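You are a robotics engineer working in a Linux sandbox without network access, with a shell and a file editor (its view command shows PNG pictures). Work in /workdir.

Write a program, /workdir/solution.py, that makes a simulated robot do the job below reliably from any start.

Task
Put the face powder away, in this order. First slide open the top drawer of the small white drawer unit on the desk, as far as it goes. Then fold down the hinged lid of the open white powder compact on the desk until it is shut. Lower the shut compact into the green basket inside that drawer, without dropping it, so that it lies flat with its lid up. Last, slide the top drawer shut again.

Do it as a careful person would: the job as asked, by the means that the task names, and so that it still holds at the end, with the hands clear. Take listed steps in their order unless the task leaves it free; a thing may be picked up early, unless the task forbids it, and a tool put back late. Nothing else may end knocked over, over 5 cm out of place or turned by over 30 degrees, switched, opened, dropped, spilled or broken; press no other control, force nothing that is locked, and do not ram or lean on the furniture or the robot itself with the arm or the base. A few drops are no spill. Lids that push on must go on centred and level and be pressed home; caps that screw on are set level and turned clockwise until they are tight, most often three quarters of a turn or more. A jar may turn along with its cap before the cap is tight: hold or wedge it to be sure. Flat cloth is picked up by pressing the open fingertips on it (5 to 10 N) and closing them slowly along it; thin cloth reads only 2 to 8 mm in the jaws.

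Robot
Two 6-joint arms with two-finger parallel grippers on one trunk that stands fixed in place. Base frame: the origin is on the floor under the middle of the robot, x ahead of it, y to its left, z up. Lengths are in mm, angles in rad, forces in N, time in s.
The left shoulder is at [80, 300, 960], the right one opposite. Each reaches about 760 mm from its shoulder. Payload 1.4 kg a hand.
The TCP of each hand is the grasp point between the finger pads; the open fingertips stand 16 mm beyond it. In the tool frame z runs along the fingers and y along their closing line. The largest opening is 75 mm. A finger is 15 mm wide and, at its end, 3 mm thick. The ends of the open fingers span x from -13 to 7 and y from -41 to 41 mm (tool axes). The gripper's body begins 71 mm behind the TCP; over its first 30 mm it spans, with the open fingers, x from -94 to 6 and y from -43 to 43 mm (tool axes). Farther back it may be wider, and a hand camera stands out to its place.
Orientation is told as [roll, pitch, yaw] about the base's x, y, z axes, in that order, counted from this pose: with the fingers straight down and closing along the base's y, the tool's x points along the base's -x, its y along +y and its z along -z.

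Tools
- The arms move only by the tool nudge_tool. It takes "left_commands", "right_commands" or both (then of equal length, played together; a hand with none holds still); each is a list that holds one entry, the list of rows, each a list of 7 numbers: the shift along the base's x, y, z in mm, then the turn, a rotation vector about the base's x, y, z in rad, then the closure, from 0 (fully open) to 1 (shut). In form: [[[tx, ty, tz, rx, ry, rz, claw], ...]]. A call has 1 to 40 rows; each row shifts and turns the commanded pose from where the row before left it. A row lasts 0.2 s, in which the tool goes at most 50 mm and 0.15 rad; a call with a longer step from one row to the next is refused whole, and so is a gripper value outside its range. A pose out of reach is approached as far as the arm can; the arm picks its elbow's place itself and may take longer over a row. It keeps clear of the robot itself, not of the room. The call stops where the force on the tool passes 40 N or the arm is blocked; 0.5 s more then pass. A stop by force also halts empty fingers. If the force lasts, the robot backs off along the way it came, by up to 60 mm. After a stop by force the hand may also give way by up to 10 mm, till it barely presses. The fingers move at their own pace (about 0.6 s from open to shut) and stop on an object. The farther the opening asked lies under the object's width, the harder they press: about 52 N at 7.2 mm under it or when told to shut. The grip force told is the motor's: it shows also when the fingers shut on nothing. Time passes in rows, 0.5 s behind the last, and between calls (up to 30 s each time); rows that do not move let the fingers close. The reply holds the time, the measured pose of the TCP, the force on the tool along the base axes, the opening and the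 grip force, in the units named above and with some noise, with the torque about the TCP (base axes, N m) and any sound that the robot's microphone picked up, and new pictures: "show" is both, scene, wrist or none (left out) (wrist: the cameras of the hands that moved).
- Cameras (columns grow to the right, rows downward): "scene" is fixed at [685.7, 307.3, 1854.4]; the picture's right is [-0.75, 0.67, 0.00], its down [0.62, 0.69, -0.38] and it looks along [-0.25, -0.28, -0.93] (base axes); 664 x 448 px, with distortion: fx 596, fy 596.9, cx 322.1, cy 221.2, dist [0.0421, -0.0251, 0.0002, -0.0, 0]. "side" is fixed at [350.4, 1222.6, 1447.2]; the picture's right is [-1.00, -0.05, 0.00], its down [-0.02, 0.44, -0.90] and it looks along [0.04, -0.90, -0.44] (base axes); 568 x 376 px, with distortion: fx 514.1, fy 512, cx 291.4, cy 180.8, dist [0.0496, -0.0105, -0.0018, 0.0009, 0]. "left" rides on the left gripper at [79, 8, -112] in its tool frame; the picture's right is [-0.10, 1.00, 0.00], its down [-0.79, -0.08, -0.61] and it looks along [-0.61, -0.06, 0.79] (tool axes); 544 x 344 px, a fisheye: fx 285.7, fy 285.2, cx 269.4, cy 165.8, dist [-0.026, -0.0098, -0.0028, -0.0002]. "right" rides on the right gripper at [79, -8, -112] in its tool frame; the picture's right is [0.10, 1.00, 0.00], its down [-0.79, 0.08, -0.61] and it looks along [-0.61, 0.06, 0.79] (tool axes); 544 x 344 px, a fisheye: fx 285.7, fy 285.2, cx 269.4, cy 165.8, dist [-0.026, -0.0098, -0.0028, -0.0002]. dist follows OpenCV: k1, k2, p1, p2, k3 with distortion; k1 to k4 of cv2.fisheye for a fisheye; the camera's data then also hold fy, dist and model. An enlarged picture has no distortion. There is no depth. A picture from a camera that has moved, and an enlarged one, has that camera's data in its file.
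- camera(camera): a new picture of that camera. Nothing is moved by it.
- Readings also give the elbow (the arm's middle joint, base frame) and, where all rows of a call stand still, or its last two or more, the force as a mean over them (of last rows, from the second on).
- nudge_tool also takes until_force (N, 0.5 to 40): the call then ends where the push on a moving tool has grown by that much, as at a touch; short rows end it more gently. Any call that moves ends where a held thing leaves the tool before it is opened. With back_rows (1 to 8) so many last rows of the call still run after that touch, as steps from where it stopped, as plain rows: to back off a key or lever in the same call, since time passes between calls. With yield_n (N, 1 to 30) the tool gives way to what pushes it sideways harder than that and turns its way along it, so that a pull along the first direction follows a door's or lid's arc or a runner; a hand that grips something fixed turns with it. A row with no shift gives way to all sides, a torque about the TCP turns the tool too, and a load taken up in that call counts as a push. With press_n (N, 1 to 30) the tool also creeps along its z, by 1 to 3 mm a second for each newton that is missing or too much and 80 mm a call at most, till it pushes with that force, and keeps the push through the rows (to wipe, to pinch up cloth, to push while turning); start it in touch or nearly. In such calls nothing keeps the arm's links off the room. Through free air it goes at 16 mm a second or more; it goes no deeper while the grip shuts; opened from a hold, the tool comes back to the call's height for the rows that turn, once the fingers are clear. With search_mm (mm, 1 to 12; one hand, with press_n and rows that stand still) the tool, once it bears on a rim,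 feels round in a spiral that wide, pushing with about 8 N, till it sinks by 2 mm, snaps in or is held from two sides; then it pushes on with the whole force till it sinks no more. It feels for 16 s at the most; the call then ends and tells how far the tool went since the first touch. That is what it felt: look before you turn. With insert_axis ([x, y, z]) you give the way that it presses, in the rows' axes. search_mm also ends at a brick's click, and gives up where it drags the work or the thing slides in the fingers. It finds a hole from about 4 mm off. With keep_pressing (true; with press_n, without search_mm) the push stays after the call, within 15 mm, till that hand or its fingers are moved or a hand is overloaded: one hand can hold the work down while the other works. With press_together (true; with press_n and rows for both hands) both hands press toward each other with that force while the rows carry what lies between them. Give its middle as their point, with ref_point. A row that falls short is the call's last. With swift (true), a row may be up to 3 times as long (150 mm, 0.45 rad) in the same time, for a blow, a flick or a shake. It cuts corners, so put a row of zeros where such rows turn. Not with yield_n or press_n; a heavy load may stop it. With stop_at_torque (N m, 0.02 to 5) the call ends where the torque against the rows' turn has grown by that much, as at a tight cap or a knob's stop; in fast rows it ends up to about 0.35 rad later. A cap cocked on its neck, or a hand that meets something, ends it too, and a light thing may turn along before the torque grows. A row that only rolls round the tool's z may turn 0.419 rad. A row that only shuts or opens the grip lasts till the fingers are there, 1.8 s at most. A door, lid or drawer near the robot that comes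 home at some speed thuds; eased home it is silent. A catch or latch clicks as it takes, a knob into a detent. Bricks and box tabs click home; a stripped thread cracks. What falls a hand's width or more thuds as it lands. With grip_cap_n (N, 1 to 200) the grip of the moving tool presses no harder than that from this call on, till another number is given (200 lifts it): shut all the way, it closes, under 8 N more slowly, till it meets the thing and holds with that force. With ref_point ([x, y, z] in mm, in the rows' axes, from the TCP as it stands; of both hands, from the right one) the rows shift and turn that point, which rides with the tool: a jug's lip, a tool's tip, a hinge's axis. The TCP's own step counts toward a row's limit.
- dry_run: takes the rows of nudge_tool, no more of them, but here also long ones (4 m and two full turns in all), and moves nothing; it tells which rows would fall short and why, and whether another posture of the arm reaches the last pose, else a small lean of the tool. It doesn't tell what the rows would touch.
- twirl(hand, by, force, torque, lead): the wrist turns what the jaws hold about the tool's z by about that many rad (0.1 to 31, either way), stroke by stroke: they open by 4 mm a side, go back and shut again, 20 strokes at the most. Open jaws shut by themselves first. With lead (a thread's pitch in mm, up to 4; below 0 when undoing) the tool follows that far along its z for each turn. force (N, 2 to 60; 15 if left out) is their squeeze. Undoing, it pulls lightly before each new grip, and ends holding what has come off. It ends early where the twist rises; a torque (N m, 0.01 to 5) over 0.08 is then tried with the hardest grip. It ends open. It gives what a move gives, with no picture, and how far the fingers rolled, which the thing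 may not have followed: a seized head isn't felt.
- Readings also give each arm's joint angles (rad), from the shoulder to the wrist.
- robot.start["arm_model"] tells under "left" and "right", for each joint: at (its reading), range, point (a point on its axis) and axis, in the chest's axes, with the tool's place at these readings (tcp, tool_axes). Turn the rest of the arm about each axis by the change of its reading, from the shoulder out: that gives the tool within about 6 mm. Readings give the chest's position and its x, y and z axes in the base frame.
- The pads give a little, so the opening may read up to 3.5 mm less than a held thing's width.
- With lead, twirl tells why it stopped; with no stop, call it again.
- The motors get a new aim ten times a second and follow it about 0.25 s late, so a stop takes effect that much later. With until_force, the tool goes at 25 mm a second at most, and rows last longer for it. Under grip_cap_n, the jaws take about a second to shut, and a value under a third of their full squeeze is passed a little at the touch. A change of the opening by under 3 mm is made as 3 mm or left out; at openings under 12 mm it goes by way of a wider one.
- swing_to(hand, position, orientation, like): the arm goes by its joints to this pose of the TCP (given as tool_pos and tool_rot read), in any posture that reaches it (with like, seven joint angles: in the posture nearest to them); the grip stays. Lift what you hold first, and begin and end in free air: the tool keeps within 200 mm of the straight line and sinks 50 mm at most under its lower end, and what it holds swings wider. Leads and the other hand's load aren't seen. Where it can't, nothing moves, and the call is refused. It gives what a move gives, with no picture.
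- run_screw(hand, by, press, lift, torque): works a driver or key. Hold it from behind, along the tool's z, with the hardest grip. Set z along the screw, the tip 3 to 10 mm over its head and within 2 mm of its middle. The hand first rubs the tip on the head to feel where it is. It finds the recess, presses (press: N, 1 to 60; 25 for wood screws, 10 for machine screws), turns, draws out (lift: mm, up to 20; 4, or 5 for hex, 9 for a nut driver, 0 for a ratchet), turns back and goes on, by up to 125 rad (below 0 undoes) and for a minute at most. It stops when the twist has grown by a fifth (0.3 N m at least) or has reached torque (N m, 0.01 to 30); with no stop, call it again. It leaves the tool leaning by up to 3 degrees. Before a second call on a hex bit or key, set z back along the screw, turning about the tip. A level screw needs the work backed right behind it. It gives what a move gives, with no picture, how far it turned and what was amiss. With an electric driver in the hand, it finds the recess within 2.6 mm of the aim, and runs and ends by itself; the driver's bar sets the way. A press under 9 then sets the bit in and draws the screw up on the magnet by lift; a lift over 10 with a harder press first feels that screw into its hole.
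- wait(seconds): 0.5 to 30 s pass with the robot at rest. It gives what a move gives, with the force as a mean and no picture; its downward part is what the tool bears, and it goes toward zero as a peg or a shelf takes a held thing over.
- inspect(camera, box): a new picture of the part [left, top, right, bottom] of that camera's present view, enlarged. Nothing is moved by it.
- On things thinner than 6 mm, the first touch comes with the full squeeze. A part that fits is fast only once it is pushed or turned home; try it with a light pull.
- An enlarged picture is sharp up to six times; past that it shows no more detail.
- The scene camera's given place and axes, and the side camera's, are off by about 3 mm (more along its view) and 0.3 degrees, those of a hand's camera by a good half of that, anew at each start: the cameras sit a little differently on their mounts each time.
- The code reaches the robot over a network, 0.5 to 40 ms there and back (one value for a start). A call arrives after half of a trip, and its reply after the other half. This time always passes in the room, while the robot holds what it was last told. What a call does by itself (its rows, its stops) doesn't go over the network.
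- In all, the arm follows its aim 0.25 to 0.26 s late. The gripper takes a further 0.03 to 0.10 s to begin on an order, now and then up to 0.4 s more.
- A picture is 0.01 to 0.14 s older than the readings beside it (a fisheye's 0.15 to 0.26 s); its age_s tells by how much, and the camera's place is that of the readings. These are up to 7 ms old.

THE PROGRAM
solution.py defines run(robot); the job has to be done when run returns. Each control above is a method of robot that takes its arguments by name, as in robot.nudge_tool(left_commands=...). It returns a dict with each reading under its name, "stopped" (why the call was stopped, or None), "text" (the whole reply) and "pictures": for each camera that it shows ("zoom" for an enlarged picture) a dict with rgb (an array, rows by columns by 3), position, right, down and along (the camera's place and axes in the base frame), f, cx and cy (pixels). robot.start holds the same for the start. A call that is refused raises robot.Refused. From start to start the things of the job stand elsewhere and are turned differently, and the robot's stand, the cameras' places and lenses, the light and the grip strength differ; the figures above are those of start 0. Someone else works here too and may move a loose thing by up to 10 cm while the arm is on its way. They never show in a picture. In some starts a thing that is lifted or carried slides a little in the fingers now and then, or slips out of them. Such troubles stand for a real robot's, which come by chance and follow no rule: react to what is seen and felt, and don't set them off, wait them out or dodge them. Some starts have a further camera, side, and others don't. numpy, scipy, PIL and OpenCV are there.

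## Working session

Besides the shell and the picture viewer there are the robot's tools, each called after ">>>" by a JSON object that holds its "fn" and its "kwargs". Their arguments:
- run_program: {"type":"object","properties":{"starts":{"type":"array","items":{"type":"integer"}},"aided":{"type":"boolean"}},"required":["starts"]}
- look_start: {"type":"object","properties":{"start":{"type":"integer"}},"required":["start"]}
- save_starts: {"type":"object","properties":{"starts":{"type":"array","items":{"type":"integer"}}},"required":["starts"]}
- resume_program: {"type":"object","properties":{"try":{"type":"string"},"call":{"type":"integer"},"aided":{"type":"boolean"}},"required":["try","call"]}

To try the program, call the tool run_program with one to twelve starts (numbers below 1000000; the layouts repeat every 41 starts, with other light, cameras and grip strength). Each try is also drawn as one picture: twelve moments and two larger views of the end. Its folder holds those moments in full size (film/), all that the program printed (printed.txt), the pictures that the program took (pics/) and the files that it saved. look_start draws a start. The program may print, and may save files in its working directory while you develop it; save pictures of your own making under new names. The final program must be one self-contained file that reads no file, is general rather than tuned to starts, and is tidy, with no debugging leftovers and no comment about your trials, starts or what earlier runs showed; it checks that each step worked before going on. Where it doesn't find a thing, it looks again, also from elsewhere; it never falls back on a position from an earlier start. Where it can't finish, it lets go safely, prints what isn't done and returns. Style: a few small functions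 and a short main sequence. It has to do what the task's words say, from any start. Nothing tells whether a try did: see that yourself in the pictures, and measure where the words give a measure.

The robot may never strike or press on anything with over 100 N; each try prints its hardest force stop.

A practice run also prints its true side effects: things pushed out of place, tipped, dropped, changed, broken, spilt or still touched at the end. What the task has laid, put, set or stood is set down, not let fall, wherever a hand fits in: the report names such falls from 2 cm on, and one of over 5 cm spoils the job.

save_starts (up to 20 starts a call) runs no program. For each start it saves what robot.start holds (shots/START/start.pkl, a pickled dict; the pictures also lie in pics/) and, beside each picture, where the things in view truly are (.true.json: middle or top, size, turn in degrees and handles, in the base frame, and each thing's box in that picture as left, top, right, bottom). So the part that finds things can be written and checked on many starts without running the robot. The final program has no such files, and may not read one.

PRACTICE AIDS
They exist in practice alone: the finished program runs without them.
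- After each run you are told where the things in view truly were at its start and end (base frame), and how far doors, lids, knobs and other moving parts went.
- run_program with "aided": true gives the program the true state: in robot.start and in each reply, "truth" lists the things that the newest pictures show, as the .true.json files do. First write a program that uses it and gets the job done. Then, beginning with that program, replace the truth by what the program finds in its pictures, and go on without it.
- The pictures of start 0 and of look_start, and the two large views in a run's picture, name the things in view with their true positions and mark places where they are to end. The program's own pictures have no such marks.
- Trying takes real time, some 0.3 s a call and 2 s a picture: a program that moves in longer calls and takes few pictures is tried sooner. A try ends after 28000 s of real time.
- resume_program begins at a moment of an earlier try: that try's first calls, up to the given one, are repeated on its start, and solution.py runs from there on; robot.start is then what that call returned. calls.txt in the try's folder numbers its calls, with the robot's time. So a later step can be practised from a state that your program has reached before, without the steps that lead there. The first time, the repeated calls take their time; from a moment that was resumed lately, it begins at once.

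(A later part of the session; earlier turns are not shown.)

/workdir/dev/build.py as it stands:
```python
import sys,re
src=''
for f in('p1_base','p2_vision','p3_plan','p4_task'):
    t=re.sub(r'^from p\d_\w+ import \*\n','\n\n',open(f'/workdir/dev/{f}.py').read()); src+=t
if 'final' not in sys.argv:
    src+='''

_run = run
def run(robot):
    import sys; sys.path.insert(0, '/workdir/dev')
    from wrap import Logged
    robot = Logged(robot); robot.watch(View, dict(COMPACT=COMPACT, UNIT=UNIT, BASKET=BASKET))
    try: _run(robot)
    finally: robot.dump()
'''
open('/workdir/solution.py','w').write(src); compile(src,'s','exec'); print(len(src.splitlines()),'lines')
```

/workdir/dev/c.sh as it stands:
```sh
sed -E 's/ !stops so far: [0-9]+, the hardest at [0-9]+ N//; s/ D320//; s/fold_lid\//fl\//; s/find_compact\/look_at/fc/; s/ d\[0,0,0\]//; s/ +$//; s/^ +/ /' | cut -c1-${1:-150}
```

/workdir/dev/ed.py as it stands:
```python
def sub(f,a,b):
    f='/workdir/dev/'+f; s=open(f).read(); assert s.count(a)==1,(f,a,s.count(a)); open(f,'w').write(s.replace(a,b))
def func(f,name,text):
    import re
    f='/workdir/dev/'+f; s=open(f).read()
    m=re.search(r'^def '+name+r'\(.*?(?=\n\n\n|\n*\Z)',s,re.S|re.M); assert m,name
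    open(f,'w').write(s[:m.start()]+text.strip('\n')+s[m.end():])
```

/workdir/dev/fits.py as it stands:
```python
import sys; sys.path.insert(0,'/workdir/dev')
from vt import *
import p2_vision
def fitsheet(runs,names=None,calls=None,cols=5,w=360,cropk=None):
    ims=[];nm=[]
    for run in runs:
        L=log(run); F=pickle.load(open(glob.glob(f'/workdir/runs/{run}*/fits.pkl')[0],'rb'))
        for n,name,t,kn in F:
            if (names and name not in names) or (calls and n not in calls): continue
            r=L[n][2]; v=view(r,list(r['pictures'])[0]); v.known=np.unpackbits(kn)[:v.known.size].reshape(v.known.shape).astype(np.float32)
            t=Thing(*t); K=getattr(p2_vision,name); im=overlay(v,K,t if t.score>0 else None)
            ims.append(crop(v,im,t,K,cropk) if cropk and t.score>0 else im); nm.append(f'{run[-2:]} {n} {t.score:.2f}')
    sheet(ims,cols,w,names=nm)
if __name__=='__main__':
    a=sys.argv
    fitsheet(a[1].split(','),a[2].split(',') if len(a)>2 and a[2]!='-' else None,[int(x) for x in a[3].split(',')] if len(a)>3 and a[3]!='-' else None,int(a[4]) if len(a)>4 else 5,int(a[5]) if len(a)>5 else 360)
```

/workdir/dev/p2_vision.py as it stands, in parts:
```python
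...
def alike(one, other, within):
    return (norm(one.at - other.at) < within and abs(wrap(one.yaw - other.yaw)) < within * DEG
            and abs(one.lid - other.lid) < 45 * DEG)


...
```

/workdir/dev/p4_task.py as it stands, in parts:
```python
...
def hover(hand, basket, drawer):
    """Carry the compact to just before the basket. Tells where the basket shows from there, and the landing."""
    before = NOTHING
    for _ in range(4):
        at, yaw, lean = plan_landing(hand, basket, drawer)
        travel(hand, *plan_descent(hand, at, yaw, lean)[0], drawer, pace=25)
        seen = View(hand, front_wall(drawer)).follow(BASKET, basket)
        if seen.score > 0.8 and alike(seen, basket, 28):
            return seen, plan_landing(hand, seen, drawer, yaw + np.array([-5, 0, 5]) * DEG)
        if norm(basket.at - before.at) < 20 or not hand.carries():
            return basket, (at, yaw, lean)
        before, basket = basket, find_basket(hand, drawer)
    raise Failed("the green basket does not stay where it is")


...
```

```bash
cd /workdir && python3 dev/fits.py 015_start12,015_start13,015_start14,015_start15,015_start16,015_start17 BASKET - 4 420 && grep -A22 'lay_down/hover' runs/015_start17/trace.txt | sh dev/c.sh 130 | head -40
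```

```text
104 lay_down/hover t173 p[455,-10,1046] F[-6,3,-5] g59   C[468,-15,1024] y126 t1 L0 B[503,-47] y121
 = follow BASKET [522,-53,947] y127 L0 tilt[-4.8  7.8] s0.81 e631
105 look_at/travel t176 d[-50,49,64] p[404,37,1102] F[3,-4,3] g59
106 look_at/travel t177 d[92,-65,8] p[495,-28,1118] F[-8,9,-7] g59
107 find_basket/look_at t178 p[495,-28,1118] F[-4,4,-4] g59   C[511,-37,1092] y56 t61 L0 B[503,-47] y121
 = search BASKET [491,-45,938] y122 L0 tilt[-3.1 -4.5] s0.92 e1345
108 hover/travel t180 d[-50,49,0] p[448,22,1112] F[3,-5,3] g59
109 hover/travel t183 d[13,-18,-68] p[459,3,1051] F[5,-4,5] g59
110 lay_down/hover t184 p[460,3,1051] F[2,-2,2] g59   C[469,-5,1029] y122 t1 L0 B[503,-47] y121
 = follow BASKET [527,-51,944] y126 L0 tilt[-5.6  7.8] s0.81 e638
111 lay_down/lower t186 d[25,-39,-29] p[486,-30,1021] F[-10,8,-5] g59
112 lay_down/lower t187 d[-1,-5,0] p[484,-37,1018] F[6,-3,3] g59
113 lay_down/lower t188 d[1,2,-23] p[485,-37,1002] F[-1,1,0] g59
114 lay_down/lower t189 d[0,2,-7] p[485,-35,992] F[7,-4,3] g59
115 lay_down/lower t190 d[0,0,-19] p[485,-34,966] F[-3,3,-3] g59
116 lay_down/lower t191 d[0,-1,7] p[486,-36,972] F[-1,2,-1] g59
117 lay_down/lower t192 d[-1,1,-16] p[484,-34,955] F[-1,1,0] g59
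118 lay_down/lower t194 d[0,0,-7] p[486,-35,952] F[7,-5,2] g59
119 lay_down/lower t194 p[486,-35,952] F[-2,2,-2] g68
120 lay_down/lower t196 d[1,2,16] p[486,-35,965] F[-2,2,-1] g68
121 lay_down/lower t196 d[0,0,22] p[485,-36,981] F[-1,1,-2] g68
122 lay_down/lower t198 d[0,0,26] p[486,-36,1012] F[10,-8,4] g68
123 lay_down/lower t199 d[-23,38,22] p[464,0,1038] F[9,-6,5] g68
124 look_at/travel t202 d[0,0,61] p[465,3,1099] F[3,-5,3] g75
125 look_at/travel t203 d[19,-61,0] p[482,-56,1106] F[-4,8,-6] g75
126 lies_in_basket/look_at t204 p[482,-56,1106] F[-4,5,-4] g75   C[497,-40,926] y121 t0 L-0 B[503,-47] y121
 = search COMPACT [491,-58,933] y122 L0 tilt[ 1.4 -1.5] s0.88 e355
127 travel t209 d[-192,536,-102] p[289,478,999] F[0,-2,-1] g75
128 shut_drawer t210 d[-1,1,-1] p[321,-361,1035] F[4,0,2] g50
129 shut_drawer t213 d[59,464,39] p[375,102,1073] F[-1,-5,-3] g50
130 shut_drawer t216 d[5,1,-108] p[384,106,966] F[0,-7,3] g50
```

View /tmp/m.png

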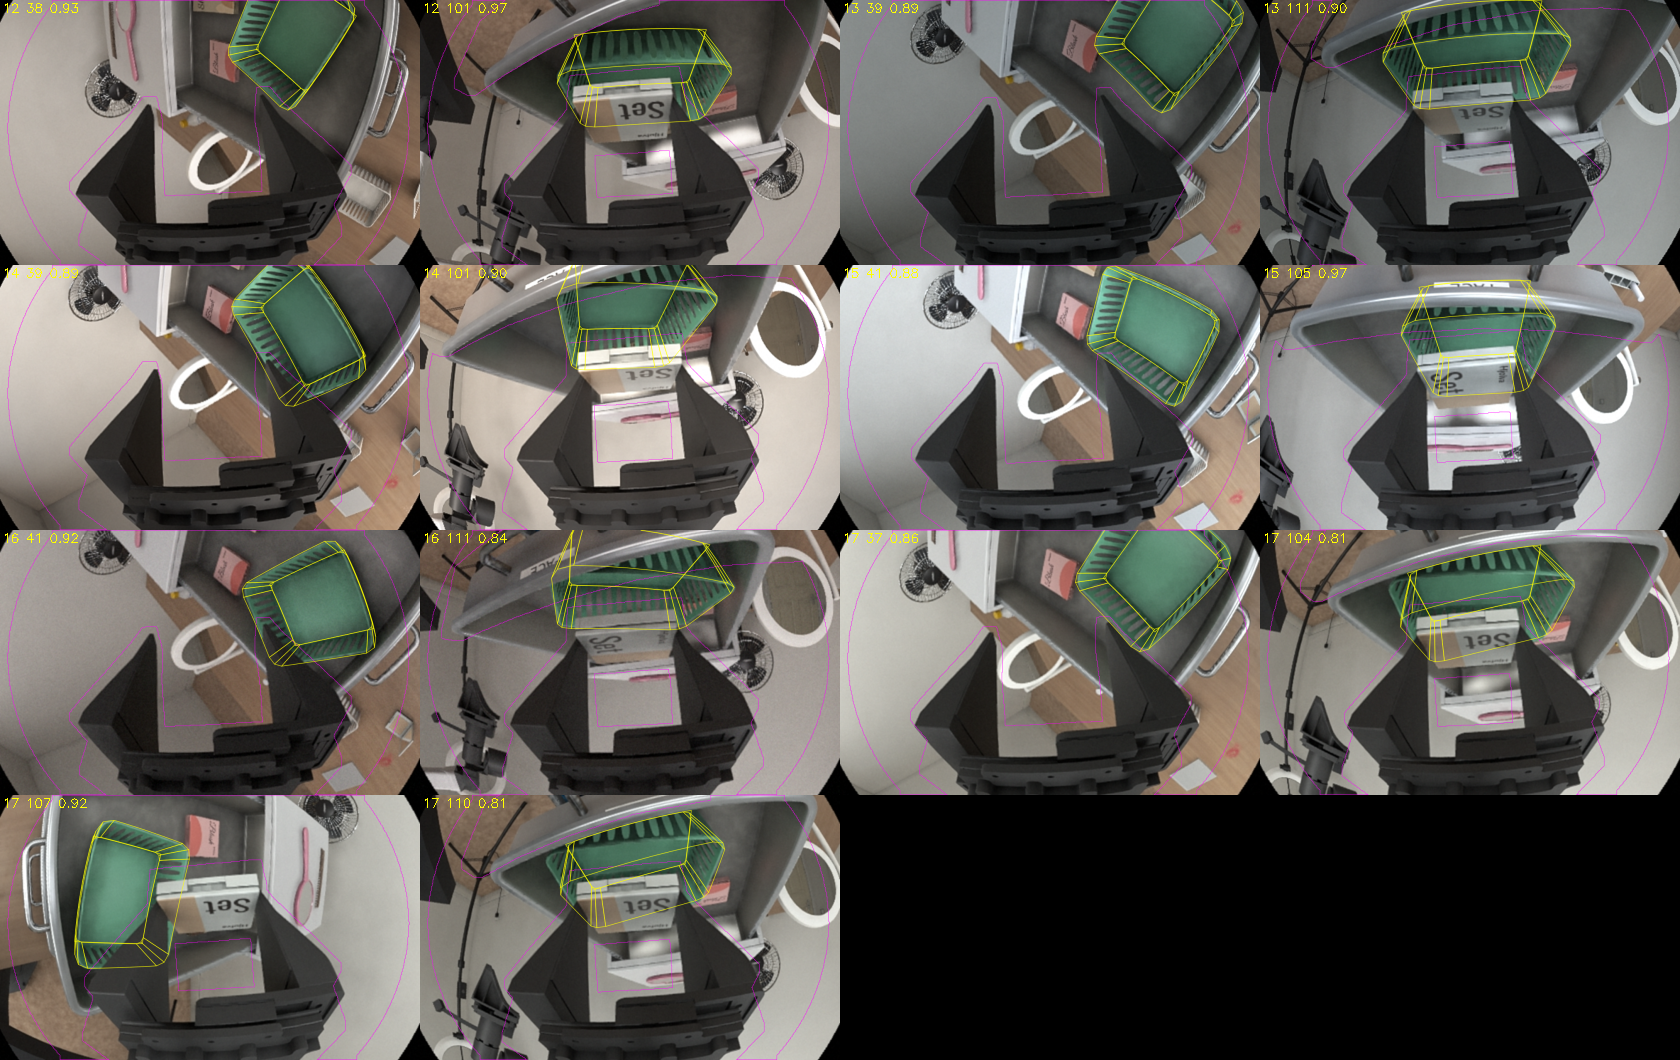

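```bash
cd /workdir/dev && python3 - <<'E'
from ed import *
sub('p4_task.py','''if seen.score > 0.8 and alike(seen, basket, 28):''','''if seen.score > 0.87 and alike(seen, basket, 28):''')
E
cd .. && python3 dev/build.py
```

```text
893 lines
```

>>> {"fn": "run_program", "kwargs": {"starts": [18,19,20,21,22,23,24,25,26,27,28,29], "aided": true}}

```text
start 18: the program ran to its end; ended at 259 s after 158 calls; force stops 0; side effects: none; picture: runs/016_start18/film.png
truly, at the start (base frame, mm): face drawer middle [850.0, -214.0, 939.0], slid to 0.0 (shut 0.0, open 320.0); setting powder compact lid middle [527.0, 331.0, 758.0], turned to 100.0 degrees (shut 0.0, open 125.0); setting powder compact middle [499.0, 354.0, 724.0], turned -130.0 degrees; green basket middle [827.0, -157.0, 948.0], turned 44.0 degrees; rose lip tint middle [558.0, 132.0, 751.0], turned -140.0 degrees; bronze-cased brown lipstick middle [483.0, 98.0, 739.0], turned 136.0 degrees; nude liquid lipstick middle [488.0, 81.0, 755.0], turned 162.0 degrees; bronze-cased brown lipstick cap middle [462.0, 77.0, 739.0], turned 136.0 degrees; brick red lip lacquer middle [551.0, 109.0, 749.0], turned -137.0 degrees; pale pink lip gloss middle [581.0, 129.0, 759.0], turned -141.0 degrees; yellow lip oil middle [599.0, 134.0, 755.0], turned -145.0 degrees; clear lip gloss middle [614.0, 166.0, 752.0], turned -138.0 degrees; lip balm tube middle [563.0, 103.0, 762.0], turned -142.0 degrees; clear-capped taupe lipstick middle [517.0, 83.0, 739.0], turned -135.0 degrees; pink-cased rose lipstick middle [450.0, 46.0, 752.0], turned -141.0 degrees; nude liquid lipstick cap middle [483.0, 67.0, 755.0], turned 162.0 degrees
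truly, at the end (base frame, mm): face drawer middle [850.0, -214.0, 939.0], slid to -0.0 (shut 0.0, open 320.0); setting powder compact lid middle [822.0, -147.0, 932.0], turned to -0.0 degrees (shut 0.0, open 125.0); setting powder compact middle [822.0, -147.0, 926.0], turned 139.0 degrees; green basket middle [827.0, -159.0, 948.0], turned 43.0 degrees; mulberry lip cream middle [686.0, 46.0, 783.0], turned -138.0 degrees; gold-cased chestnut lipstick middle [649.0, 15.0, 757.0], turned -138.0 degrees; mauve-cased crimson lipstick middle [615.0, -37.0, 758.0], turned -137.0 degrees; coral lip gloss middle [683.0, 3.0, 757.0], turned -141.0 degrees; black-cased berry liquid lipstick middle [647.0, -38.0, 756.0], turned -139.0 degrees; lip balm tube cap middle [585.0, 74.0, 763.0], turned -142.0 degrees; gold-capped cinnamon lipstick middle [675.0, 41.0, 757.0], turned -141.0 degrees; mulberry lip cream cap middle [699.0, 31.0, 778.0], turned -138.0 degrees; gold-cased chestnut lipstick cap middle [677.0, -16.0, 757.0], turned -138.0 degrees; lip drawer middle [624.0, 12.0, 747.0], slid to 320.0 (shut 0.0, open 320.0); pale pink lip gloss cap middle [597.0, 109.0, 759.0], turned -141.0 degrees; rust lip liner cap middle [564.0, 23.0, 754.0], turned -111.0 degrees
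truly, parts that move: face drawer slides from 0 (shut) to 320 (open) mm: 0 at the start, 0 to 320 on the way, -0 at the end; setting powder compact lid turns from 0 (shut) to 125 (open) degrees: 100 at the start, -0 to 100 on the way, -0 at the end; clear-capped coral lipstick sleeve turns from 0 (shut) to 810 (open) degrees: 810 at the start, 810 to 810 on the way, 810 at the end; clear-capped coral lipstick bullet slides from -1 (shut) to 34 (open) mm: 33 at the start, 33 to 33 on the way, 33 at the end; clear-capped dusky pink lipstick sleeve turns from 0 (shut) to 540 (open) degrees: 270 at the start, 270 to 270 on the way, 270 at the end; clear-capped dusky pink lipstick bullet slides from -1 (shut) to 23 (open) mm: 11 at the start, 11 to 11 on the way, 11 at the end; lip drawer slides from 0 (shut) to 320 (open) mm: 320 at the start, 320 to 320 on the way, 320 at the end; mirror head turns from -10 (shut) to 60 (open) degrees: 10 at the start, 10 to 10 on the way, 10 at the end

start 19: the program ran to its end; ended at 114 s after 55 calls; force stops 0; side effects: none; picture: runs/016_start19/film.png
truly, at the start (base frame, mm): face drawer middle [886.0, -249.0, 939.0], slid to 0.0 (shut 0.0, open 320.0); setting powder compact lid middle [463.0, 196.0, 758.0], turned to 100.0 degrees (shut 0.0, open 125.0); setting powder compact middle [483.0, 227.0, 724.0], turned 147.0 degrees; green basket middle [793.0, -214.0, 948.0], turned -35.0 degrees; bronze-cased brown lipstick middle [518.0, 63.0, 739.0], turned 136.0 degrees; rose lip tint middle [593.0, 97.0, 751.0], turned -140.0 degrees; nude liquid lipstick middle [523.0, 45.0, 755.0], turned 162.0 degrees; champagne-cased red lipstick middle [642.0, -140.0, 772.0], turned -144.0 degrees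; bronze-cased brown lipstick cap middle [497.0, 41.0, 739.0], turned 136.0 degrees; champagne-cased red lipstick cap middle [665.0, -169.0, 771.0], turned -144.0 degrees; lilac-cased currant lipstick middle [641.0, -142.0, 752.0], turned -136.0 degrees; brick red lip lacquer middle [586.0, 74.0, 749.0], turned -137.0 degrees; pale pink lip gloss middle [616.0, 94.0, 759.0], turned -141.0 degrees; berry lip gloss middle [608.0, 99.0, 739.0], turned -142.0 degrees; navy-cased mocha lipstick cap middle [551.0, -57.0, 740.0], turned -152.0 degrees; clear lip gloss middle [649.0, 131.0, 752.0], turned -138.0 degrees
truly, at the end (base frame, mm): face drawer middle [659.0, -23.0, 939.0], slid to 320.0 (shut 0.0, open 320.0); setting powder compact lid middle [463.0, 196.0, 758.0], turned to 100.0 degrees (shut 0.0, open 125.0); setting powder compact middle [483.0, 227.0, 724.0], turned 147.0 degrees; green basket middle [567.0, 13.0, 948.0], turned -35.0 degrees; pink-cased rose lipstick middle [485.0, 11.0, 752.0], turned -141.0 degrees; bronze-cased brown lipstick cap middle [497.0, 41.0, 739.0], turned 136.0 degrees; nude liquid lipstick middle [523.0, 45.0, 755.0], turned 162.0 degrees; bronze-cased brown lipstick middle [518.0, 63.0, 739.0], turned 136.0 degrees; nude liquid lipstick cap middle [519.0, 32.0, 755.0], turned 162.0 degrees; slim gold-cased sand lipstick cap middle [505.0, 24.0, 737.0], turned 133.0 degrees; pink-cased rose lipstick cap middle [505.0, -14.0, 760.0], turned -141.0 degrees; cream-cased nude lipstick cap middle [505.0, -4.0, 739.0], turned 138.0 degrees; cream-cased nude lipstick middle [527.0, 21.0, 739.0], turned 138.0 degrees; clear-capped taupe lipstick middle [552.0, 48.0, 739.0], turned -135.0 degrees; nudes basket middle [540.0, 0.0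, 756.0], turned -134.0 degrees; clear-capped dusky pink lipstick middle [562.0, 21.0, 755.0], turned -117.0 degrees
truly, parts that move: face drawer slides from 0 (shut) to 320 (open) mm: 0 at the start, 0 to 320 on the way, 320 at the end; setting powder compact lid turns from 0 (shut) to 125 (open) degrees: 100 at the start, 100 to 100 on the way, 100 at the end; clear-capped coral lipstick bullet slides from -1 (shut) to 34 (open) mm: 33 at the start, 33 to 33 on the way, 33 at the end; clear-capped coral lipstick sleeve turns from 0 (shut) to 810 (open) degrees: 810 at the start, 810 to 810 on the way, 810 at the end; clear-capped dusky pink lipstick sleeve turns from 0 (shut) to 540 (open) degrees: 270 at the start, 270 to 270 on the way, 270 at the end; clear-capped dusky pink lipstick bullet slides from -1 (shut) to 23 (open) mm: 11 at the start, 11 to 11 on the way, 11 at the end; lip drawer slides from 0 (shut) to 320 (open) mm: 320 at the start, 320 to 320 on the way, 320 at the end; green eyeshadow palette lid turns from 0 (shut) to 125 (open) degrees: -0 at the start, -0 to -0 on the way, -0 at the end
Not done: shut the compact, lay it in the basket, shut the drawer (the compact was not found)

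start 20: the program ran to its end; ended at 256 s after 153 calls; force stops 0; side effects: none; picture: runs/016_start20/film.png
truly, at the start (base frame, mm): face drawer middle [850.0, -285.0, 939.0], slid to 0.0 (shut 0.0, open 320.0); setting powder compact lid middle [385.0, 201.0, 758.0], turned to 100.0 degrees (shut 0.0, open 125.0); setting powder compact middle [421.0, 192.0, 724.0], turned 76.0 degrees; green basket middle [812.0, -188.0, 948.0], turned -71.0 degrees; champagne-cased red lipstick middle [607.0, -175.0, 772.0], turned -144.0 degrees; lilac-cased currant lipstick middle [605.0, -177.0, 752.0], turned -136.0 degrees; champagne-cased red lipstick cap middle [629.0, -204.0, 771.0], turned -144.0 degrees; navy-cased mocha lipstick cap middle [516.0, -92.0, 740.0], turned -152.0 degrees; clear-capped coral lipstick cap middle [588.0, -137.0, 756.0], turned 49.0 degrees; clear-capped coral lipstick bullet middle [587.0, -136.0, 757.0], slid to 33.0 (shut -1.0, open 34.0); clear-capped coral lipstick sleeve middle [602.0, -149.0, 759.0], turned to 810.0 degrees (shut 0.0, open 810.0); lilac-cased currant lipstick cap middle [631.0, -204.0, 752.0], turned -136.0 degrees; clear-capped coral lipstick middle [615.0, -160.0, 761.0], turned 49.0 degrees; pink-cased rose lipstick cap middle [469.0, -49.0, 760.0], turned -141.0 degrees; navy-cased mocha lipstick middle [500.0, -63.0, 740.0], turned -152.0 degrees; copper lip gloss cap middle [620.0, -170.0, 738.0], turned -138.0 degrees
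truly, at the end (base frame, mm): face drawer middle [850.0, -285.0, 939.0], slid to -0.0 (shut 0.0, open 320.0); setting powder compact lid middle [794.0, -190.0, 932.0], turned to -0.0 degrees (shut 0.0, open 125.0); setting powder compact middle [794.0, -190.0, 926.0], turned -153.0 degrees; green basket middle [812.0, -188.0, 948.0], turned -71.0 degrees; mulberry lip cream middle [686.0, -25.0, 783.0], turned -138.0 degrees; gold-cased chestnut lipstick middle [649.0, -56.0, 757.0], turned -138.0 degrees; lip balm tube cap middle [585.0, 4.0, 763.0], turned -142.0 degrees; mauve-cased crimson lipstick middle [615.0, -108.0, 758.0], turned -137.0 degrees; black-cased berry liquid lipstick middle [647.0, -109.0, 756.0], turned -139.0 degrees; coral lip gloss middle [683.0, -68.0, 757.0], turned -141.0 degrees; gold-capped cinnamon lipstick middle [675.0, -30.0, 757.0], turned -141.0 degrees; rust lip liner cap middle [564.0, -47.0, 754.0], turned -111.0 degrees; clear-capped dusky pink lipstick cap middle [558.0, -30.0, 758.0], turned -117.0 degrees; pale pink lip gloss cap middle [597.0, 38.0, 759.0], turned -141.0 degrees; lip drawer middle [624.0, -58.0, 747.0], slid to 320.0 (shut 0.0, open 320.0); gold-cased chestnut lipstick cap middle [677.0, -87.0, 757.0], turned -138.0 degrees
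truly, parts that move: face drawer slides from 0 (shut) to 320 (open) mm: 0 at the start, 0 to 320 on the way, -0 at the end; setting powder compact lid turns from 0 (shut) to 125 (open) degrees: 100 at the start, -0 to 100 on the way, -0 at the end; clear-capped coral lipstick bullet slides from -1 (shut) to 34 (open) mm: 33 at the start, 33 to 33 on the way, 33 at the end; clear-capped coral lipstick sleeve turns from 0 (shut) to 810 (open) degrees: 810 at the start, 810 to 810 on the way, 810 at the end; clear-capped dusky pink lipstick sleeve turns from 0 (shut) to 540 (open) degrees: 270 at the start, 270 to 270 on the way, 270 at the end; clear-capped dusky pink lipstick bullet slides from -1 (shut) to 23 (open) mm: 11 at the start, 11 to 11 on the way, 11 at the end; lip drawer slides from 0 (shut) to 320 (open) mm: 320 at the start, 320 to 320 on the way, 320 at the end; blush compact lid turns from 0 (shut) to 125 (open) degrees: -0 at the start, -0 to -0 on the way, -0 at the end

start 21: the program ran to its end; ended at 239 s after 144 calls; force stops 0; side effects: none; picture: runs/016_start21/film.png
truly, at the start (base frame, mm): face drawer middle [815.0, -249.0, 939.0], slid to 0.0 (shut 0.0, open 320.0); setting powder compact lid middle [414.0, 233.0, 758.0], turned to 100.0 degrees (shut 0.0, open 125.0); setting powder compact middle [439.0, 206.0, 724.0], turned 42.0 degrees; green basket middle [754.0, -219.0, 948.0], turned -35.0 degrees; champagne-cased red lipstick middle [571.0, -140.0, 772.0], turned -144.0 degrees; champagne-cased red lipstick cap middle [594.0, -169.0, 771.0], turned -144.0 degrees; rose lip tint middle [523.0, 97.0, 751.0], turned -140.0 degrees; lilac-cased currant lipstick middle [570.0, -142.0, 752.0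], turned -136.0 degrees; lilac-cased currant lipstick cap middle [596.0, -168.0, 752.0], turned -136.0 degrees; clear lip gloss middle [579.0, 131.0, 752.0], turned -138.0 degrees; pale pink lip gloss middle [546.0, 94.0, 759.0], turned -141.0 degrees; mini lip gloss middle [518.0, 87.0, 738.0], turned -136.0 degrees; yellow lip oil middle [564.0, 98.0, 755.0], turned -145.0 degrees; bronze-cased brown lipstick middle [448.0, 63.0, 739.0], turned 136.0 degrees; peach shimmer lip gloss middle [594.0, 129.0, 764.0], turned -138.0 degrees; white basket middle [629.0, 361.0, 748.0], turned -132.0 degrees
truly, at the end (base frame, mm): face drawer middle [815.0, -249.0, 939.0], slid to -0.0 (shut 0.0, open 320.0); setting powder compact lid middle [751.0, -202.0, 932.0], turned to -0.0 degrees (shut 0.0, open 125.0); setting powder compact middle [751.0, -202.0, 926.0], turned -35.0 degrees; green basket middle [756.0, -216.0, 948.0], turned -35.0 degrees; mulberry lip cream middle [651.0, 11.0, 783.0], turned -138.0 degrees; gold-cased chestnut lipstick middle [614.0, -21.0, 757.0], turned -138.0 degrees; lip balm tube cap middle [550.0, 39.0, 763.0], turned -142.0 degrees; mauve-cased crimson lipstick middle [579.0, -72.0, 758.0], turned -137.0 degrees; coral lip gloss middle [647.0, -33.0, 757.0], turned -141.0 degrees; black-cased berry liquid lipstick middle [612.0, -73.0, 756.0], turned -139.0 degrees; gold-capped cinnamon lipstick middle [639.0, 5.0, 757.0], turned -141.0 degrees; pale pink lip gloss cap middle [562.0, 74.0, 759.0], turned -141.0 degrees; lip drawer middle [589.0, -23.0, 747.0], slid to 320.0 (shut 0.0, open 320.0); gold-cased chestnut lipstick cap middle [641.0, -52.0, 757.0], turned -138.0 degrees; mulberry lip cream cap middle [664.0, -4.0, 778.0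], turned -138.0 degrees; rust lip liner cap middle [529.0, -12.0, 754.0], turned -111.0 degrees
truly, parts that move: face drawer slides from 0 (shut) to 320 (open) mm: 0 at the start, 0 to 320 on the way, -0 at the end; setting powder compact lid turns from 0 (shut) to 125 (open) degrees: 100 at the start, -0 to 100 on the way, -0 at the end; clear-capped coral lipstick sleeve turns from 0 (shut) to 810 (open) degrees: 810 at the start, 810 to 810 on the way, 810 at the end; clear-capped coral lipstick bullet slides from -1 (shut) to 34 (open) mm: 33 at the start, 33 to 33 on the way, 33 at the end; clear-capped dusky pink lipstick sleeve turns from 0 (shut) to 540 (open) degrees: 270 at the start, 270 to 270 on the way, 270 at the end; clear-capped dusky pink lipstick bullet slides from -1 (shut) to 23 (open) mm: 11 at the start, 11 to 11 on the way, 11 at the end; lip drawer slides from 0 (shut) to 320 (open) mm: 320 at the start, 320 to 320 on the way, 320 at the end; green eyeshadow palette lid turns from 0 (shut) to 125 (open) degrees: -0 at the start, -0 to -0 on the way, -0 at the end

start 22: the program ran to its end; ended at 250 s after 149 calls; force stops 0; side effects: none; picture: runs/016_start22/film.png
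truly, at the start (base frame, mm): face drawer middle [815.0, -249.0, 939.0], slid to 0.0 (shut 0.0, open 320.0); setting powder compact lid middle [342.0, 272.0, 758.0], turned to 100.0 degrees (shut 0.0, open 125.0); setting powder compact middle [357.0, 306.0, 724.0], turned 156.0 degrees; green basket middle [722.0, -187.0, 948.0], turned 144.0 degrees; champagne-cased red lipstick middle [571.0, -140.0, 772.0], turned -144.0 degrees; champagne-cased red lipstick cap middle [594.0, -169.0, 771.0], turned -144.0 degrees; rose lip tint middle [523.0, 97.0, 751.0], turned -140.0 degrees; lilac-cased currant lipstick middle [570.0, -142.0, 752.0], turned -136.0 degrees; lilac-cased currant lipstick cap middle [596.0, -168.0, 752.0], turned -136.0 degrees; clear lip gloss middle [579.0, 131.0, 752.0], turned -138.0 degrees; pale pink lip gloss middle [546.0, 94.0, 759.0], turned -141.0 degrees; clear-capped coral lipstick sleeve middle [567.0, -114.0, 759.0], turned to 810.0 degrees (shut 0.0, open 810.0); clear-capped coral lipstick middle [580.0, -125.0, 761.0], turned 49.0 degrees; yellow lip oil middle [564.0, 98.0, 755.0], turned -145.0 degrees; clear-capped coral lipstick bullet middle [552.0, -101.0, 757.0], slid to 33.0 (shut -1.0, open 34.0); clear-capped coral lipstick cap middle [552.0, -101.0, 756.0], turned 49.0 degrees
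truly, at the end (base frame, mm): face drawer middle [815.0, -249.0, 939.0], slid to -0.0 (shut 0.0, open 320.0); setting powder compact lid middle [724.0, -202.0, 932.0], turned to -0.0 degrees (shut 0.0, open 125.0); setting powder compact middle [724.0, -202.0, 926.0], turned 142.0 degrees; green basket middle [721.0, -192.0, 948.0], turned 145.0 degrees; mulberry lip cream middle [651.0, 11.0, 783.0], turned -138.0 degrees; gold-cased chestnut lipstick middle [614.0, -21.0, 757.0], turned -138.0 degrees; lip balm tube cap middle [550.0, 39.0, 763.0], turned -142.0 degrees; gold-capped cinnamon lipstick middle [639.0, 5.0, 757.0], turned -141.0 degrees; coral lip gloss middle [647.0, -33.0, 757.0], turned -141.0 degrees; pale pink lip gloss cap middle [562.0, 74.0, 759.0], turned -141.0 degrees; mauve-cased crimson lipstick middle [579.0, -72.0, 758.0], turned -137.0 degrees; black-cased berry liquid lipstick middle [612.0, -73.0, 756.0], turned -139.0 degrees; mulberry lip cream cap middle [664.0, -4.0, 778.0], turned -138.0 degrees; lip drawer middle [589.0, -23.0, 747.0], slid to 320.0 (shut 0.0, open 320.0); gold-cased chestnut lipstick cap middle [641.0, -52.0, 757.0], turned -138.0 degrees; rust lip liner cap middle [529.0, -12.0, 754.0], turned -111.0 degrees
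truly, parts that move: face drawer slides from 0 (shut) to 320 (open) mm: 0 at the start, 0 to 320 on the way, -0 at the end; setting powder compact lid turns from 0 (shut) to 125 (open) degrees: 100 at the start, -0 to 100 on the way, -0 at the end; clear-capped coral lipstick sleeve turns from 0 (shut) to 810 (open) degrees: 810 at the start, 810 to 810 on the way, 810 at the end; clear-capped coral lipstick bullet slides from -1 (shut) to 34 (open) mm: 33 at the start, 33 to 33 on the way, 33 at the end; clear-capped dusky pink lipstick sleeve turns from 0 (shut) to 540 (open) degrees: 270 at the start, 270 to 270 on the way, 270 at the end; clear-capped dusky pink lipstick bullet slides from -1 (shut) to 23 (open) mm: 11 at the start, 11 to 11 on the way, 11 at the end; lip drawer slides from 0 (shut) to 320 (open) mm: 320 at the start, 320 to 320 on the way, 320 at the end; green eyeshadow palette lid turns from 0 (shut) to 125 (open) degrees: -0 at the start, -0 to -0 on the way, -0 at the end

start 23: the program ran to its end; ended at 281 s after 174 calls; force stops 0; side effects: none; picture: runs/016_start23/film.png
truly, at the start (base frame, mm): face drawer middle [886.0, -249.0, 939.0], slid to 0.0 (shut 0.0, open 320.0); setting powder compact lid middle [486.0, 183.0, 758.0], turned to 100.0 degrees (shut 0.0, open 125.0); setting powder compact middle [449.0, 180.0, 724.0], turned -86.0 degrees; green basket middle [849.0, -163.0, 948.0], turned -60.0 degrees; bronze-cased brown lipstick middle [518.0, 63.0, 739.0], turned 136.0 degrees; rose lip tint middle [593.0, 97.0, 751.0], turned -140.0 degrees; nude liquid lipstick middle [523.0, 45.0, 755.0], turned 162.0 degrees; champagne-cased red lipstick middle [642.0, -140.0, 772.0], turned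 -144.0 degrees; bronze-cased brown lipstick cap middle [497.0, 41.0, 739.0], turned 136.0 degrees; lilac-cased currant lipstick middle [641.0, -142.0, 752.0], turned -136.0 degrees; brick red lip lacquer middle [586.0, 74.0, 749.0], turned -137.0 degrees; champagne-cased red lipstick cap middle [665.0, -169.0, 771.0], turned -144.0 degrees; navy-cased mocha lipstick cap middle [551.0, -57.0, 740.0], turned -152.0 degrees; pale pink lip gloss middle [616.0, 94.0, 759.0], turned -141.0 degrees; berry lip gloss middle [608.0, 99.0, 739.0], turned -142.0 degrees; clear-capped coral lipstick cap middle [623.0, -101.0, 756.0], turned 49.0 degrees
truly, at the end (base frame, mm): face drawer middle [886.0, -249.0, 939.0], slid to -0.0 (shut 0.0, open 320.0); setting powder compact lid middle [848.0, -168.0, 932.0], turned to -0.0 degrees (shut 0.0, open 125.0); setting powder compact middle [848.0, -168.0, 926.0], turned -138.0 degrees; green basket middle [848.0, -160.0, 948.0], turned -60.0 degrees; mulberry lip cream middle [722.0, 11.0, 783.0], turned -138.0 degrees; gold-cased chestnut lipstick middle [685.0, -21.0, 757.0], turned -138.0 degrees; mauve-cased crimson lipstick middle [650.0, -72.0, 758.0], turned -137.0 degrees; black-cased berry liquid lipstick middle [682.0, -73.0, 756.0], turned -139.0 degrees; coral lip gloss middle [718.0, -33.0, 757.0], turned -141.0 degrees; gold-cased chestnut lipstick cap middle [712.0, -52.0, 757.0], turned -138.0 degrees; mulberry lip cream cap middle [735.0, -4.0, 778.0], turned -138.0 degrees; gold-capped cinnamon lipstick middle [710.0, 5.0, 757.0], turned -141.0 degrees; lip balm tube cap middle [620.0, 39.0, 763.0], turned -142.0 degrees; lip drawer middle [659.0, -23.0, 747.0], slid to 320.0 (shut 0.0, open 320.0); rust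 lip liner cap middle [599.0, -12.0, 754.0], turned -111.0 degrees; pale pink lip gloss cap middle [633.0, 74.0, 759.0], turned -141.0 degrees
truly, parts that move: face drawer slides from 0 (shut) to 320 (open) mm: 0 at the start, 0 to 320 on the way, -0 at the end; setting powder compact lid turns from 0 (shut) to 125 (open) degrees: 100 at the start, -0 to 100 on the way, -0 at the end; clear-capped coral lipstick bullet slides from -1 (shut) to 34 (open) mm: 33 at the start, 33 to 33 on the way, 33 at the end; clear-capped coral lipstick sleeve turns from 0 (shut) to 810 (open) degrees: 810 at the start, 810 to 810 on the way, 810 at the end; clear-capped dusky pink lipstick bullet slides from -1 (shut) to 23 (open) mm: 11 at the start, 11 to 11 on the way, 11 at the end; clear-capped dusky pink lipstick sleeve turns from 0 (shut) to 540 (open) degrees: 270 at the start, 270 to 270 on the way, 270 at the end; lip drawer slides from 0 (shut) to 320 (open) mm: 320 at the start, 320 to 320 on the way, 320 at the end; green eyeshadow palette lid turns from 0 (shut) to 125 (open) degrees: -0 at the start, -0 to -0 on the way, -0 at the end

start 24: the program ran to its end; ended at 244 s after 147 calls; force stops 0; side effects: none; picture: runs/016_start24/film.png
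truly, at the start (base frame, mm): face drawer middle [815.0, -249.0, 939.0], slid to 0.0 (shut 0.0, open 320.0); setting powder compact lid middle [363.0, 431.0, 758.0], turned to 100.0 degrees (shut 0.0, open 125.0); setting powder compact middle [337.0, 404.0, 724.0], turned -43.0 degrees; green basket middle [731.0, -196.0, 948.0], turned -130.0 degrees; champagne-cased red lipstick middle [571.0, -140.0, 772.0], turned -144.0 degrees; champagne-cased red lipstick cap middle [594.0, -169.0, 771.0], turned -144.0 degrees; rose lip tint middle [523.0, 97.0, 751.0], turned -140.0 degrees; lilac-cased currant lipstick middle [570.0, -142.0, 752.0], turned -136.0 degrees; lilac-cased currant lipstick cap middle [596.0, -168.0, 752.0], turned -136.0 degrees; clear lip gloss middle [579.0, 131.0, 752.0], turned -138.0 degrees; pale pink lip gloss middle [546.0, 94.0, 759.0], turned -141.0 degrees; white basket middle [629.0, 361.0, 748.0], turned -132.0 degrees; mini lip gloss middle [518.0, 87.0, 738.0], turned -136.0 degrees; yellow lip oil middle [564.0, 98.0, 755.0], turned -145.0 degrees; peach shimmer lip gloss middle [594.0, 129.0, 764.0], turned -138.0 degrees; bronze-cased brown lipstick middle [448.0, 63.0, 739.0], turned 136.0 degrees
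truly, at the end (base frame, mm): face drawer middle [815.0, -249.0, 939.0], slid to -0.0 (shut 0.0, open 320.0); setting powder compact lid middle [740.0, -194.0, 932.0], turned to -0.0 degrees (shut 0.0, open 125.0); setting powder compact middle [740.0, -194.0, 926.0], turned -124.0 degrees; green basket middle [731.0, -197.0, 948.0], turned -130.0 degrees; mulberry lip cream middle [651.0, 11.0, 783.0], turned -138.0 degrees; gold-cased chestnut lipstick middle [614.0, -21.0, 757.0], turned -138.0 degrees; lip balm tube cap middle [550.0, 39.0, 763.0], turned -142.0 degrees; mauve-cased crimson lipstick middle [579.0, -72.0, 758.0], turned -137.0 degrees; clear-capped dusky pink lipstick cap middle [523.0, 6.0, 758.0], turned -117.0 degrees; rust lip liner cap middle [529.0, -12.0, 754.0], turned -111.0 degrees; black-cased berry liquid lipstick middle [612.0, -73.0, 756.0], turned -139.0 degrees; pale pink lip gloss cap middle [562.0, 74.0, 759.0], turned -141.0 degrees; lip drawer middle [589.0, -23.0, 747.0], slid to 320.0 (shut 0.0, open 320.0); coral lip gloss middle [647.0, -33.0, 757.0], turned -141.0 degrees; gold-capped cinnamon lipstick middle [639.0, 5.0, 757.0], turned -141.0 degrees; clear-capped dusky pink lipstick sleeve middle [516.0, 9.0, 757.0], turned to 270.0 degrees (shut 0.0, open 540.0)
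truly, parts that move: face drawer slides from 0 (shut) to 320 (open) mm: 0 at the start, 0 to 320 on the way, -0 at the end; setting powder compact lid turns from 0 (shut) to 125 (open) degrees: 100 at the start, -0 to 100 on the way, -0 at the end; clear-capped coral lipstick sleeve turns from 0 (shut) to 810 (open) degrees: 810 at the start, 810 to 810 on the way, 810 at the end; clear-capped coral lipstick bullet slides from -1 (shut) to 34 (open) mm: 33 at the start, 33 to 33 on the way, 33 at the end; clear-capped dusky pink lipstick sleeve turns from 0 (shut) to 540 (open) degrees: 270 at the start, 270 to 270 on the way, 270 at the end; clear-capped dusky pink lipstick bullet slides from -1 (shut) to 23 (open) mm: 11 at the start, 11 to 11 on the way, 11 at the end; lip drawer slides from 0 (shut) to 320 (open) mm: 320 at the start, 320 to 320 on the way, 320 at the end; contour palette lid turns from 0 (shut) to 125 (open) degrees: -0 at the start, -0 to -0 on the way, -0 at the end

start 25: the program ran to its end; ended at 227 s after 139 calls; force stops 0; side effects: none; picture: runs/016_start25/film.png
truly, at the start (base frame, mm): face drawer middle [850.0, -285.0, 939.0], slid to 0.0 (shut 0.0, open 320.0); setting powder compact lid middle [431.0, 134.0, 758.0], turned to 100.0 degrees (shut 0.0, open 125.0); setting powder compact middle [422.0, 170.0, 724.0], turned -166.0 degrees; green basket middle [776.0, -223.0, 948.0], turned -33.0 degrees; champagne-cased red lipstick middle [607.0, -175.0, 772.0], turned -144.0 degrees; lilac-cased currant lipstick middle [605.0, -177.0, 752.0], turned -136.0 degrees; navy-cased mocha lipstick cap middle [516.0, -92.0, 740.0], turned -152.0 degrees; champagne-cased red lipstick cap middle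 [629.0, -204.0, 771.0], turned -144.0 degrees; clear-capped coral lipstick cap middle [588.0, -137.0, 756.0], turned 49.0 degrees; clear-capped coral lipstick bullet middle [587.0, -136.0, 757.0], slid to 33.0 (shut -1.0, open 34.0); clear-capped coral lipstick sleeve middle [602.0, -149.0, 759.0], turned to 810.0 degrees (shut 0.0, open 810.0); pink-cased rose lipstick cap middle [469.0, -49.0, 760.0], turned -141.0 degrees; lilac-cased currant lipstick cap middle [631.0, -204.0, 752.0], turned -136.0 degrees; clear-capped coral lipstick middle [615.0, -160.0, 761.0], turned 49.0 degrees; navy-cased mocha lipstick middle [500.0, -63.0, 740.0], turned -152.0 degrees; cream-cased nude lipstick cap middle [470.0, -39.0, 739.0], turned 138.0 degrees
truly, at the end (base frame, mm): face drawer middle [850.0, -285.0, 939.0], slid to -0.0 (shut 0.0, open 320.0); setting powder compact lid middle [779.0, -229.0, 932.0], turned to -0.0 degrees (shut 0.0, open 125.0); setting powder compact middle [779.0, -229.0, 926.0], turned -127.0 degrees; green basket middle [777.0, -226.0, 948.0], turned -33.0 degrees; mulberry lip cream middle [686.0, -25.0, 783.0], turned -138.0 degrees; gold-cased chestnut lipstick middle [649.0, -56.0, 757.0], turned -138.0 degrees; lip balm tube cap middle [585.0, 3.0, 763.0], turned -142.0 degrees; mauve-cased crimson lipstick middle [615.0, -108.0, 758.0], turned -137.0 degrees; coral lip gloss middle [683.0, -68.0, 757.0], turned -141.0 degrees; black-cased berry liquid lipstick middle [647.0, -109.0, 756.0], turned -139.0 degrees; gold-capped cinnamon lipstick middle [675.0, -30.0, 757.0], turned -141.0 degrees; pale pink lip gloss cap middle [597.0, 38.0, 759.0], turned -141.0 degrees; rust lip liner cap middle [564.0, -47.0, 754.0], turned -111.0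 degrees; clear-capped dusky pink lipstick cap middle [558.0, -30.0, 758.0], turned -117.0 degrees; lip drawer middle [624.0, -58.0, 747.0], slid to 320.0 (shut 0.0, open 320.0); gold-cased chestnut lipstick cap middle [677.0, -87.0, 757.0], turned -138.0 degrees
truly, parts that move: face drawer slides from 0 (shut) to 320 (open) mm: 0 at the start, 0 to 320 on the way, -0 at the end; setting powder compact lid turns from 0 (shut) to 125 (open) degrees: 100 at the start, -0 to 100 on the way, -0 at the end; clear-capped coral lipstick bullet slides from -1 (shut) to 34 (open) mm: 33 at the start, 33 to 33 on the way, 33 at the end; clear-capped coral lipstick sleeve turns from 0 (shut) to 810 (open) degrees: 810 at the start, 810 to 810 on the way, 810 at the end; clear-capped dusky pink lipstick sleeve turns from 0 (shut) to 540 (open) degrees: 270 at the start, 270 to 270 on the way, 270 at the end; clear-capped dusky pink lipstick bullet slides from -1 (shut) to 23 (open) mm: 11 at the start, 11 to 11 on the way, 11 at the end; lip drawer slides from 0 (shut) to 320 (open) mm: 320 at the start, 320 to 320 on the way, 320 at the end; green eyeshadow palette lid turns from 0 (shut) to 125 (open) degrees: -0 at the start, -0 to -0 on the way, -0 at the end

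start 26: the program crashed; ended at 206 s after 127 calls; force stops 0; side effects: desk powder is still touched; face drawer is still touched; desk powder/lid is still touched; picture: runs/016_start26/film.png
truly, at the start (base frame, mm): face drawer middle [886.0, -320.0, 939.0], slid to 0.0 (shut 0.0, open 320.0); setting powder compact lid middle [417.0, 325.0, 758.0], turned to 100.0 degrees (shut 0.0, open 125.0); setting powder compact middle [453.0, 314.0, 724.0], turned 73.0 degrees; green basket middle [777.0, -261.0, 948.0], turned -45.0 degrees; pink-cased rose lipstick cap middle [505.0, -85.0, 760.0], turned -141.0 degrees; navy-cased mocha lipstick cap middle [551.0, -128.0, 740.0], turned -152.0 degrees; champagne-cased red lipstick middle [642.0, -210.0, 772.0], turned -144.0 degrees; navy-cased mocha lipstick middle [536.0, -98.0, 740.0], turned -152.0 degrees; clear-capped coral lipstick cap middle [623.0, -172.0, 756.0], turned 49.0 degrees; pink-cased rose lipstick middle [485.0, -60.0, 752.0], turned -141.0 degrees; clear-capped coral lipstick bullet middle [623.0, -172.0, 757.0], slid to 33.0 (shut -1.0, open 34.0); lilac-cased currant lipstick middle [641.0, -212.0, 752.0], turned -136.0 degrees; clear-capped coral lipstick sleeve middle [637.0, -184.0, 759.0], turned to 810.0 degrees (shut 0.0, open 810.0); champagne-cased red lipstick cap middle [665.0, -240.0, 771.0], turned -144.0 degrees; clear-capped coral lipstick middle [650.0, -195.0, 761.0], turned 49.0 degrees; nude liquid lipstick cap middle [519.0, -39.0, 755.0], turned 162.0 degrees
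truly, at the end (base frame, mm): face drawer middle [659.0, -94.0, 939.0], slid to 320.0 (shut 0.0, open 320.0); setting powder compact lid middle [534.0, -15.0, 966.0], turned to 0.1 degrees (shut 0.0, open 125.0); setting powder compact middle [535.0, -15.0, 960.0], turned -40.0 degrees; green basket middle [549.0, -36.0, 948.0], turned -45.0 degrees; nude liquid lipstick middle [523.0, -25.0, 755.0], turned 162.0 degrees; blush compact lid middle [730.0, -79.0, 930.0], turned to -0.0 degrees (shut 0.0, open 125.0); nude liquid lipstick cap middle [519.0, -39.0, 755.0], turned 162.0 degrees; lip balm tube middle [598.0, -3.0, 762.0], turned -142.0 degrees; blush compact middle [730.0, -79.0, 924.0], turned -135.0 degrees; clear-capped dusky pink lipstick middle [562.0, -50.0, 755.0], turned -117.0 degrees; pink-cased rose lipstick cap middle [505.0, -85.0, 760.0], turned -141.0 degrees; rust lip liner middle [562.0, -68.0, 753.0], turned -111.0 degrees; pink-cased rose lipstick middle [485.0, -60.0, 752.0], turned -141.0 degrees; clear-capped dusky pink lipstick sleeve middle [587.0, -62.0, 757.0], turned to 270.0 degrees (shut 0.0, open 540.0); brick red lip lacquer middle [586.0, 3.0, 749.0], turned -137.0 degrees; lip balm tube cap middle [620.0, -32.0, 763.0], turned -142.0 degrees
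truly, parts that move: face drawer slides from 0 (shut) to 320 (open) mm: 0 at the start, 0 to 320 on the way, 320 at the end; setting powder compact lid turns from 0 (shut) to 125 (open) degrees: 100 at the start, -0 to 100 on the way, 0.1 at the end; clear-capped coral lipstick bullet slides from -1 (shut) to 34 (open) mm: 33 at the start, 33 to 33 on the way, 33 at the end; clear-capped coral lipstick sleeve turns from 0 (shut) to 810 (open) degrees: 810 at the start, 810 to 810 on the way, 810 at the end; clear-capped dusky pink lipstick sleeve turns from 0 (shut) to 540 (open) degrees: 270 at the start, 270 to 270 on the way, 270 at the end; lip drawer slides from 0 (shut) to 320 (open) mm: 320 at the start, 320 to 320 on the way, 320 at the end; clear-capped dusky pink lipstick bullet slides from -1 (shut) to 23 (open) mm: 11 at the start, 11 to 11 on the way, 11 at the end; green eyeshadow palette lid turns from 0 (shut) to 125 (open) degrees: -0 at the start, -0 to -0 on the way, -0 at the end
Not done: lay it in the basket, shut the drawer (the arm has no room to work there)
Traceback (most recent call last):
  File "solution.py", line 877, in run
    stow(left, compact, basket, drawer)
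    ~~~~^^^^^^^^^^^^^^^^^^^^^^^^^^^^^^^
  File "solution.py", line 844, in stow
    basket = lay_down(hand, basket, drawer)
  File "solution.py", line 814, in lay_down
    basket, landing = hover(hand, basket, drawer)
                      ~~~~~^^^^^^^^^^^^^^^^^^^^^^
  File "solution.py", line 785, in hover
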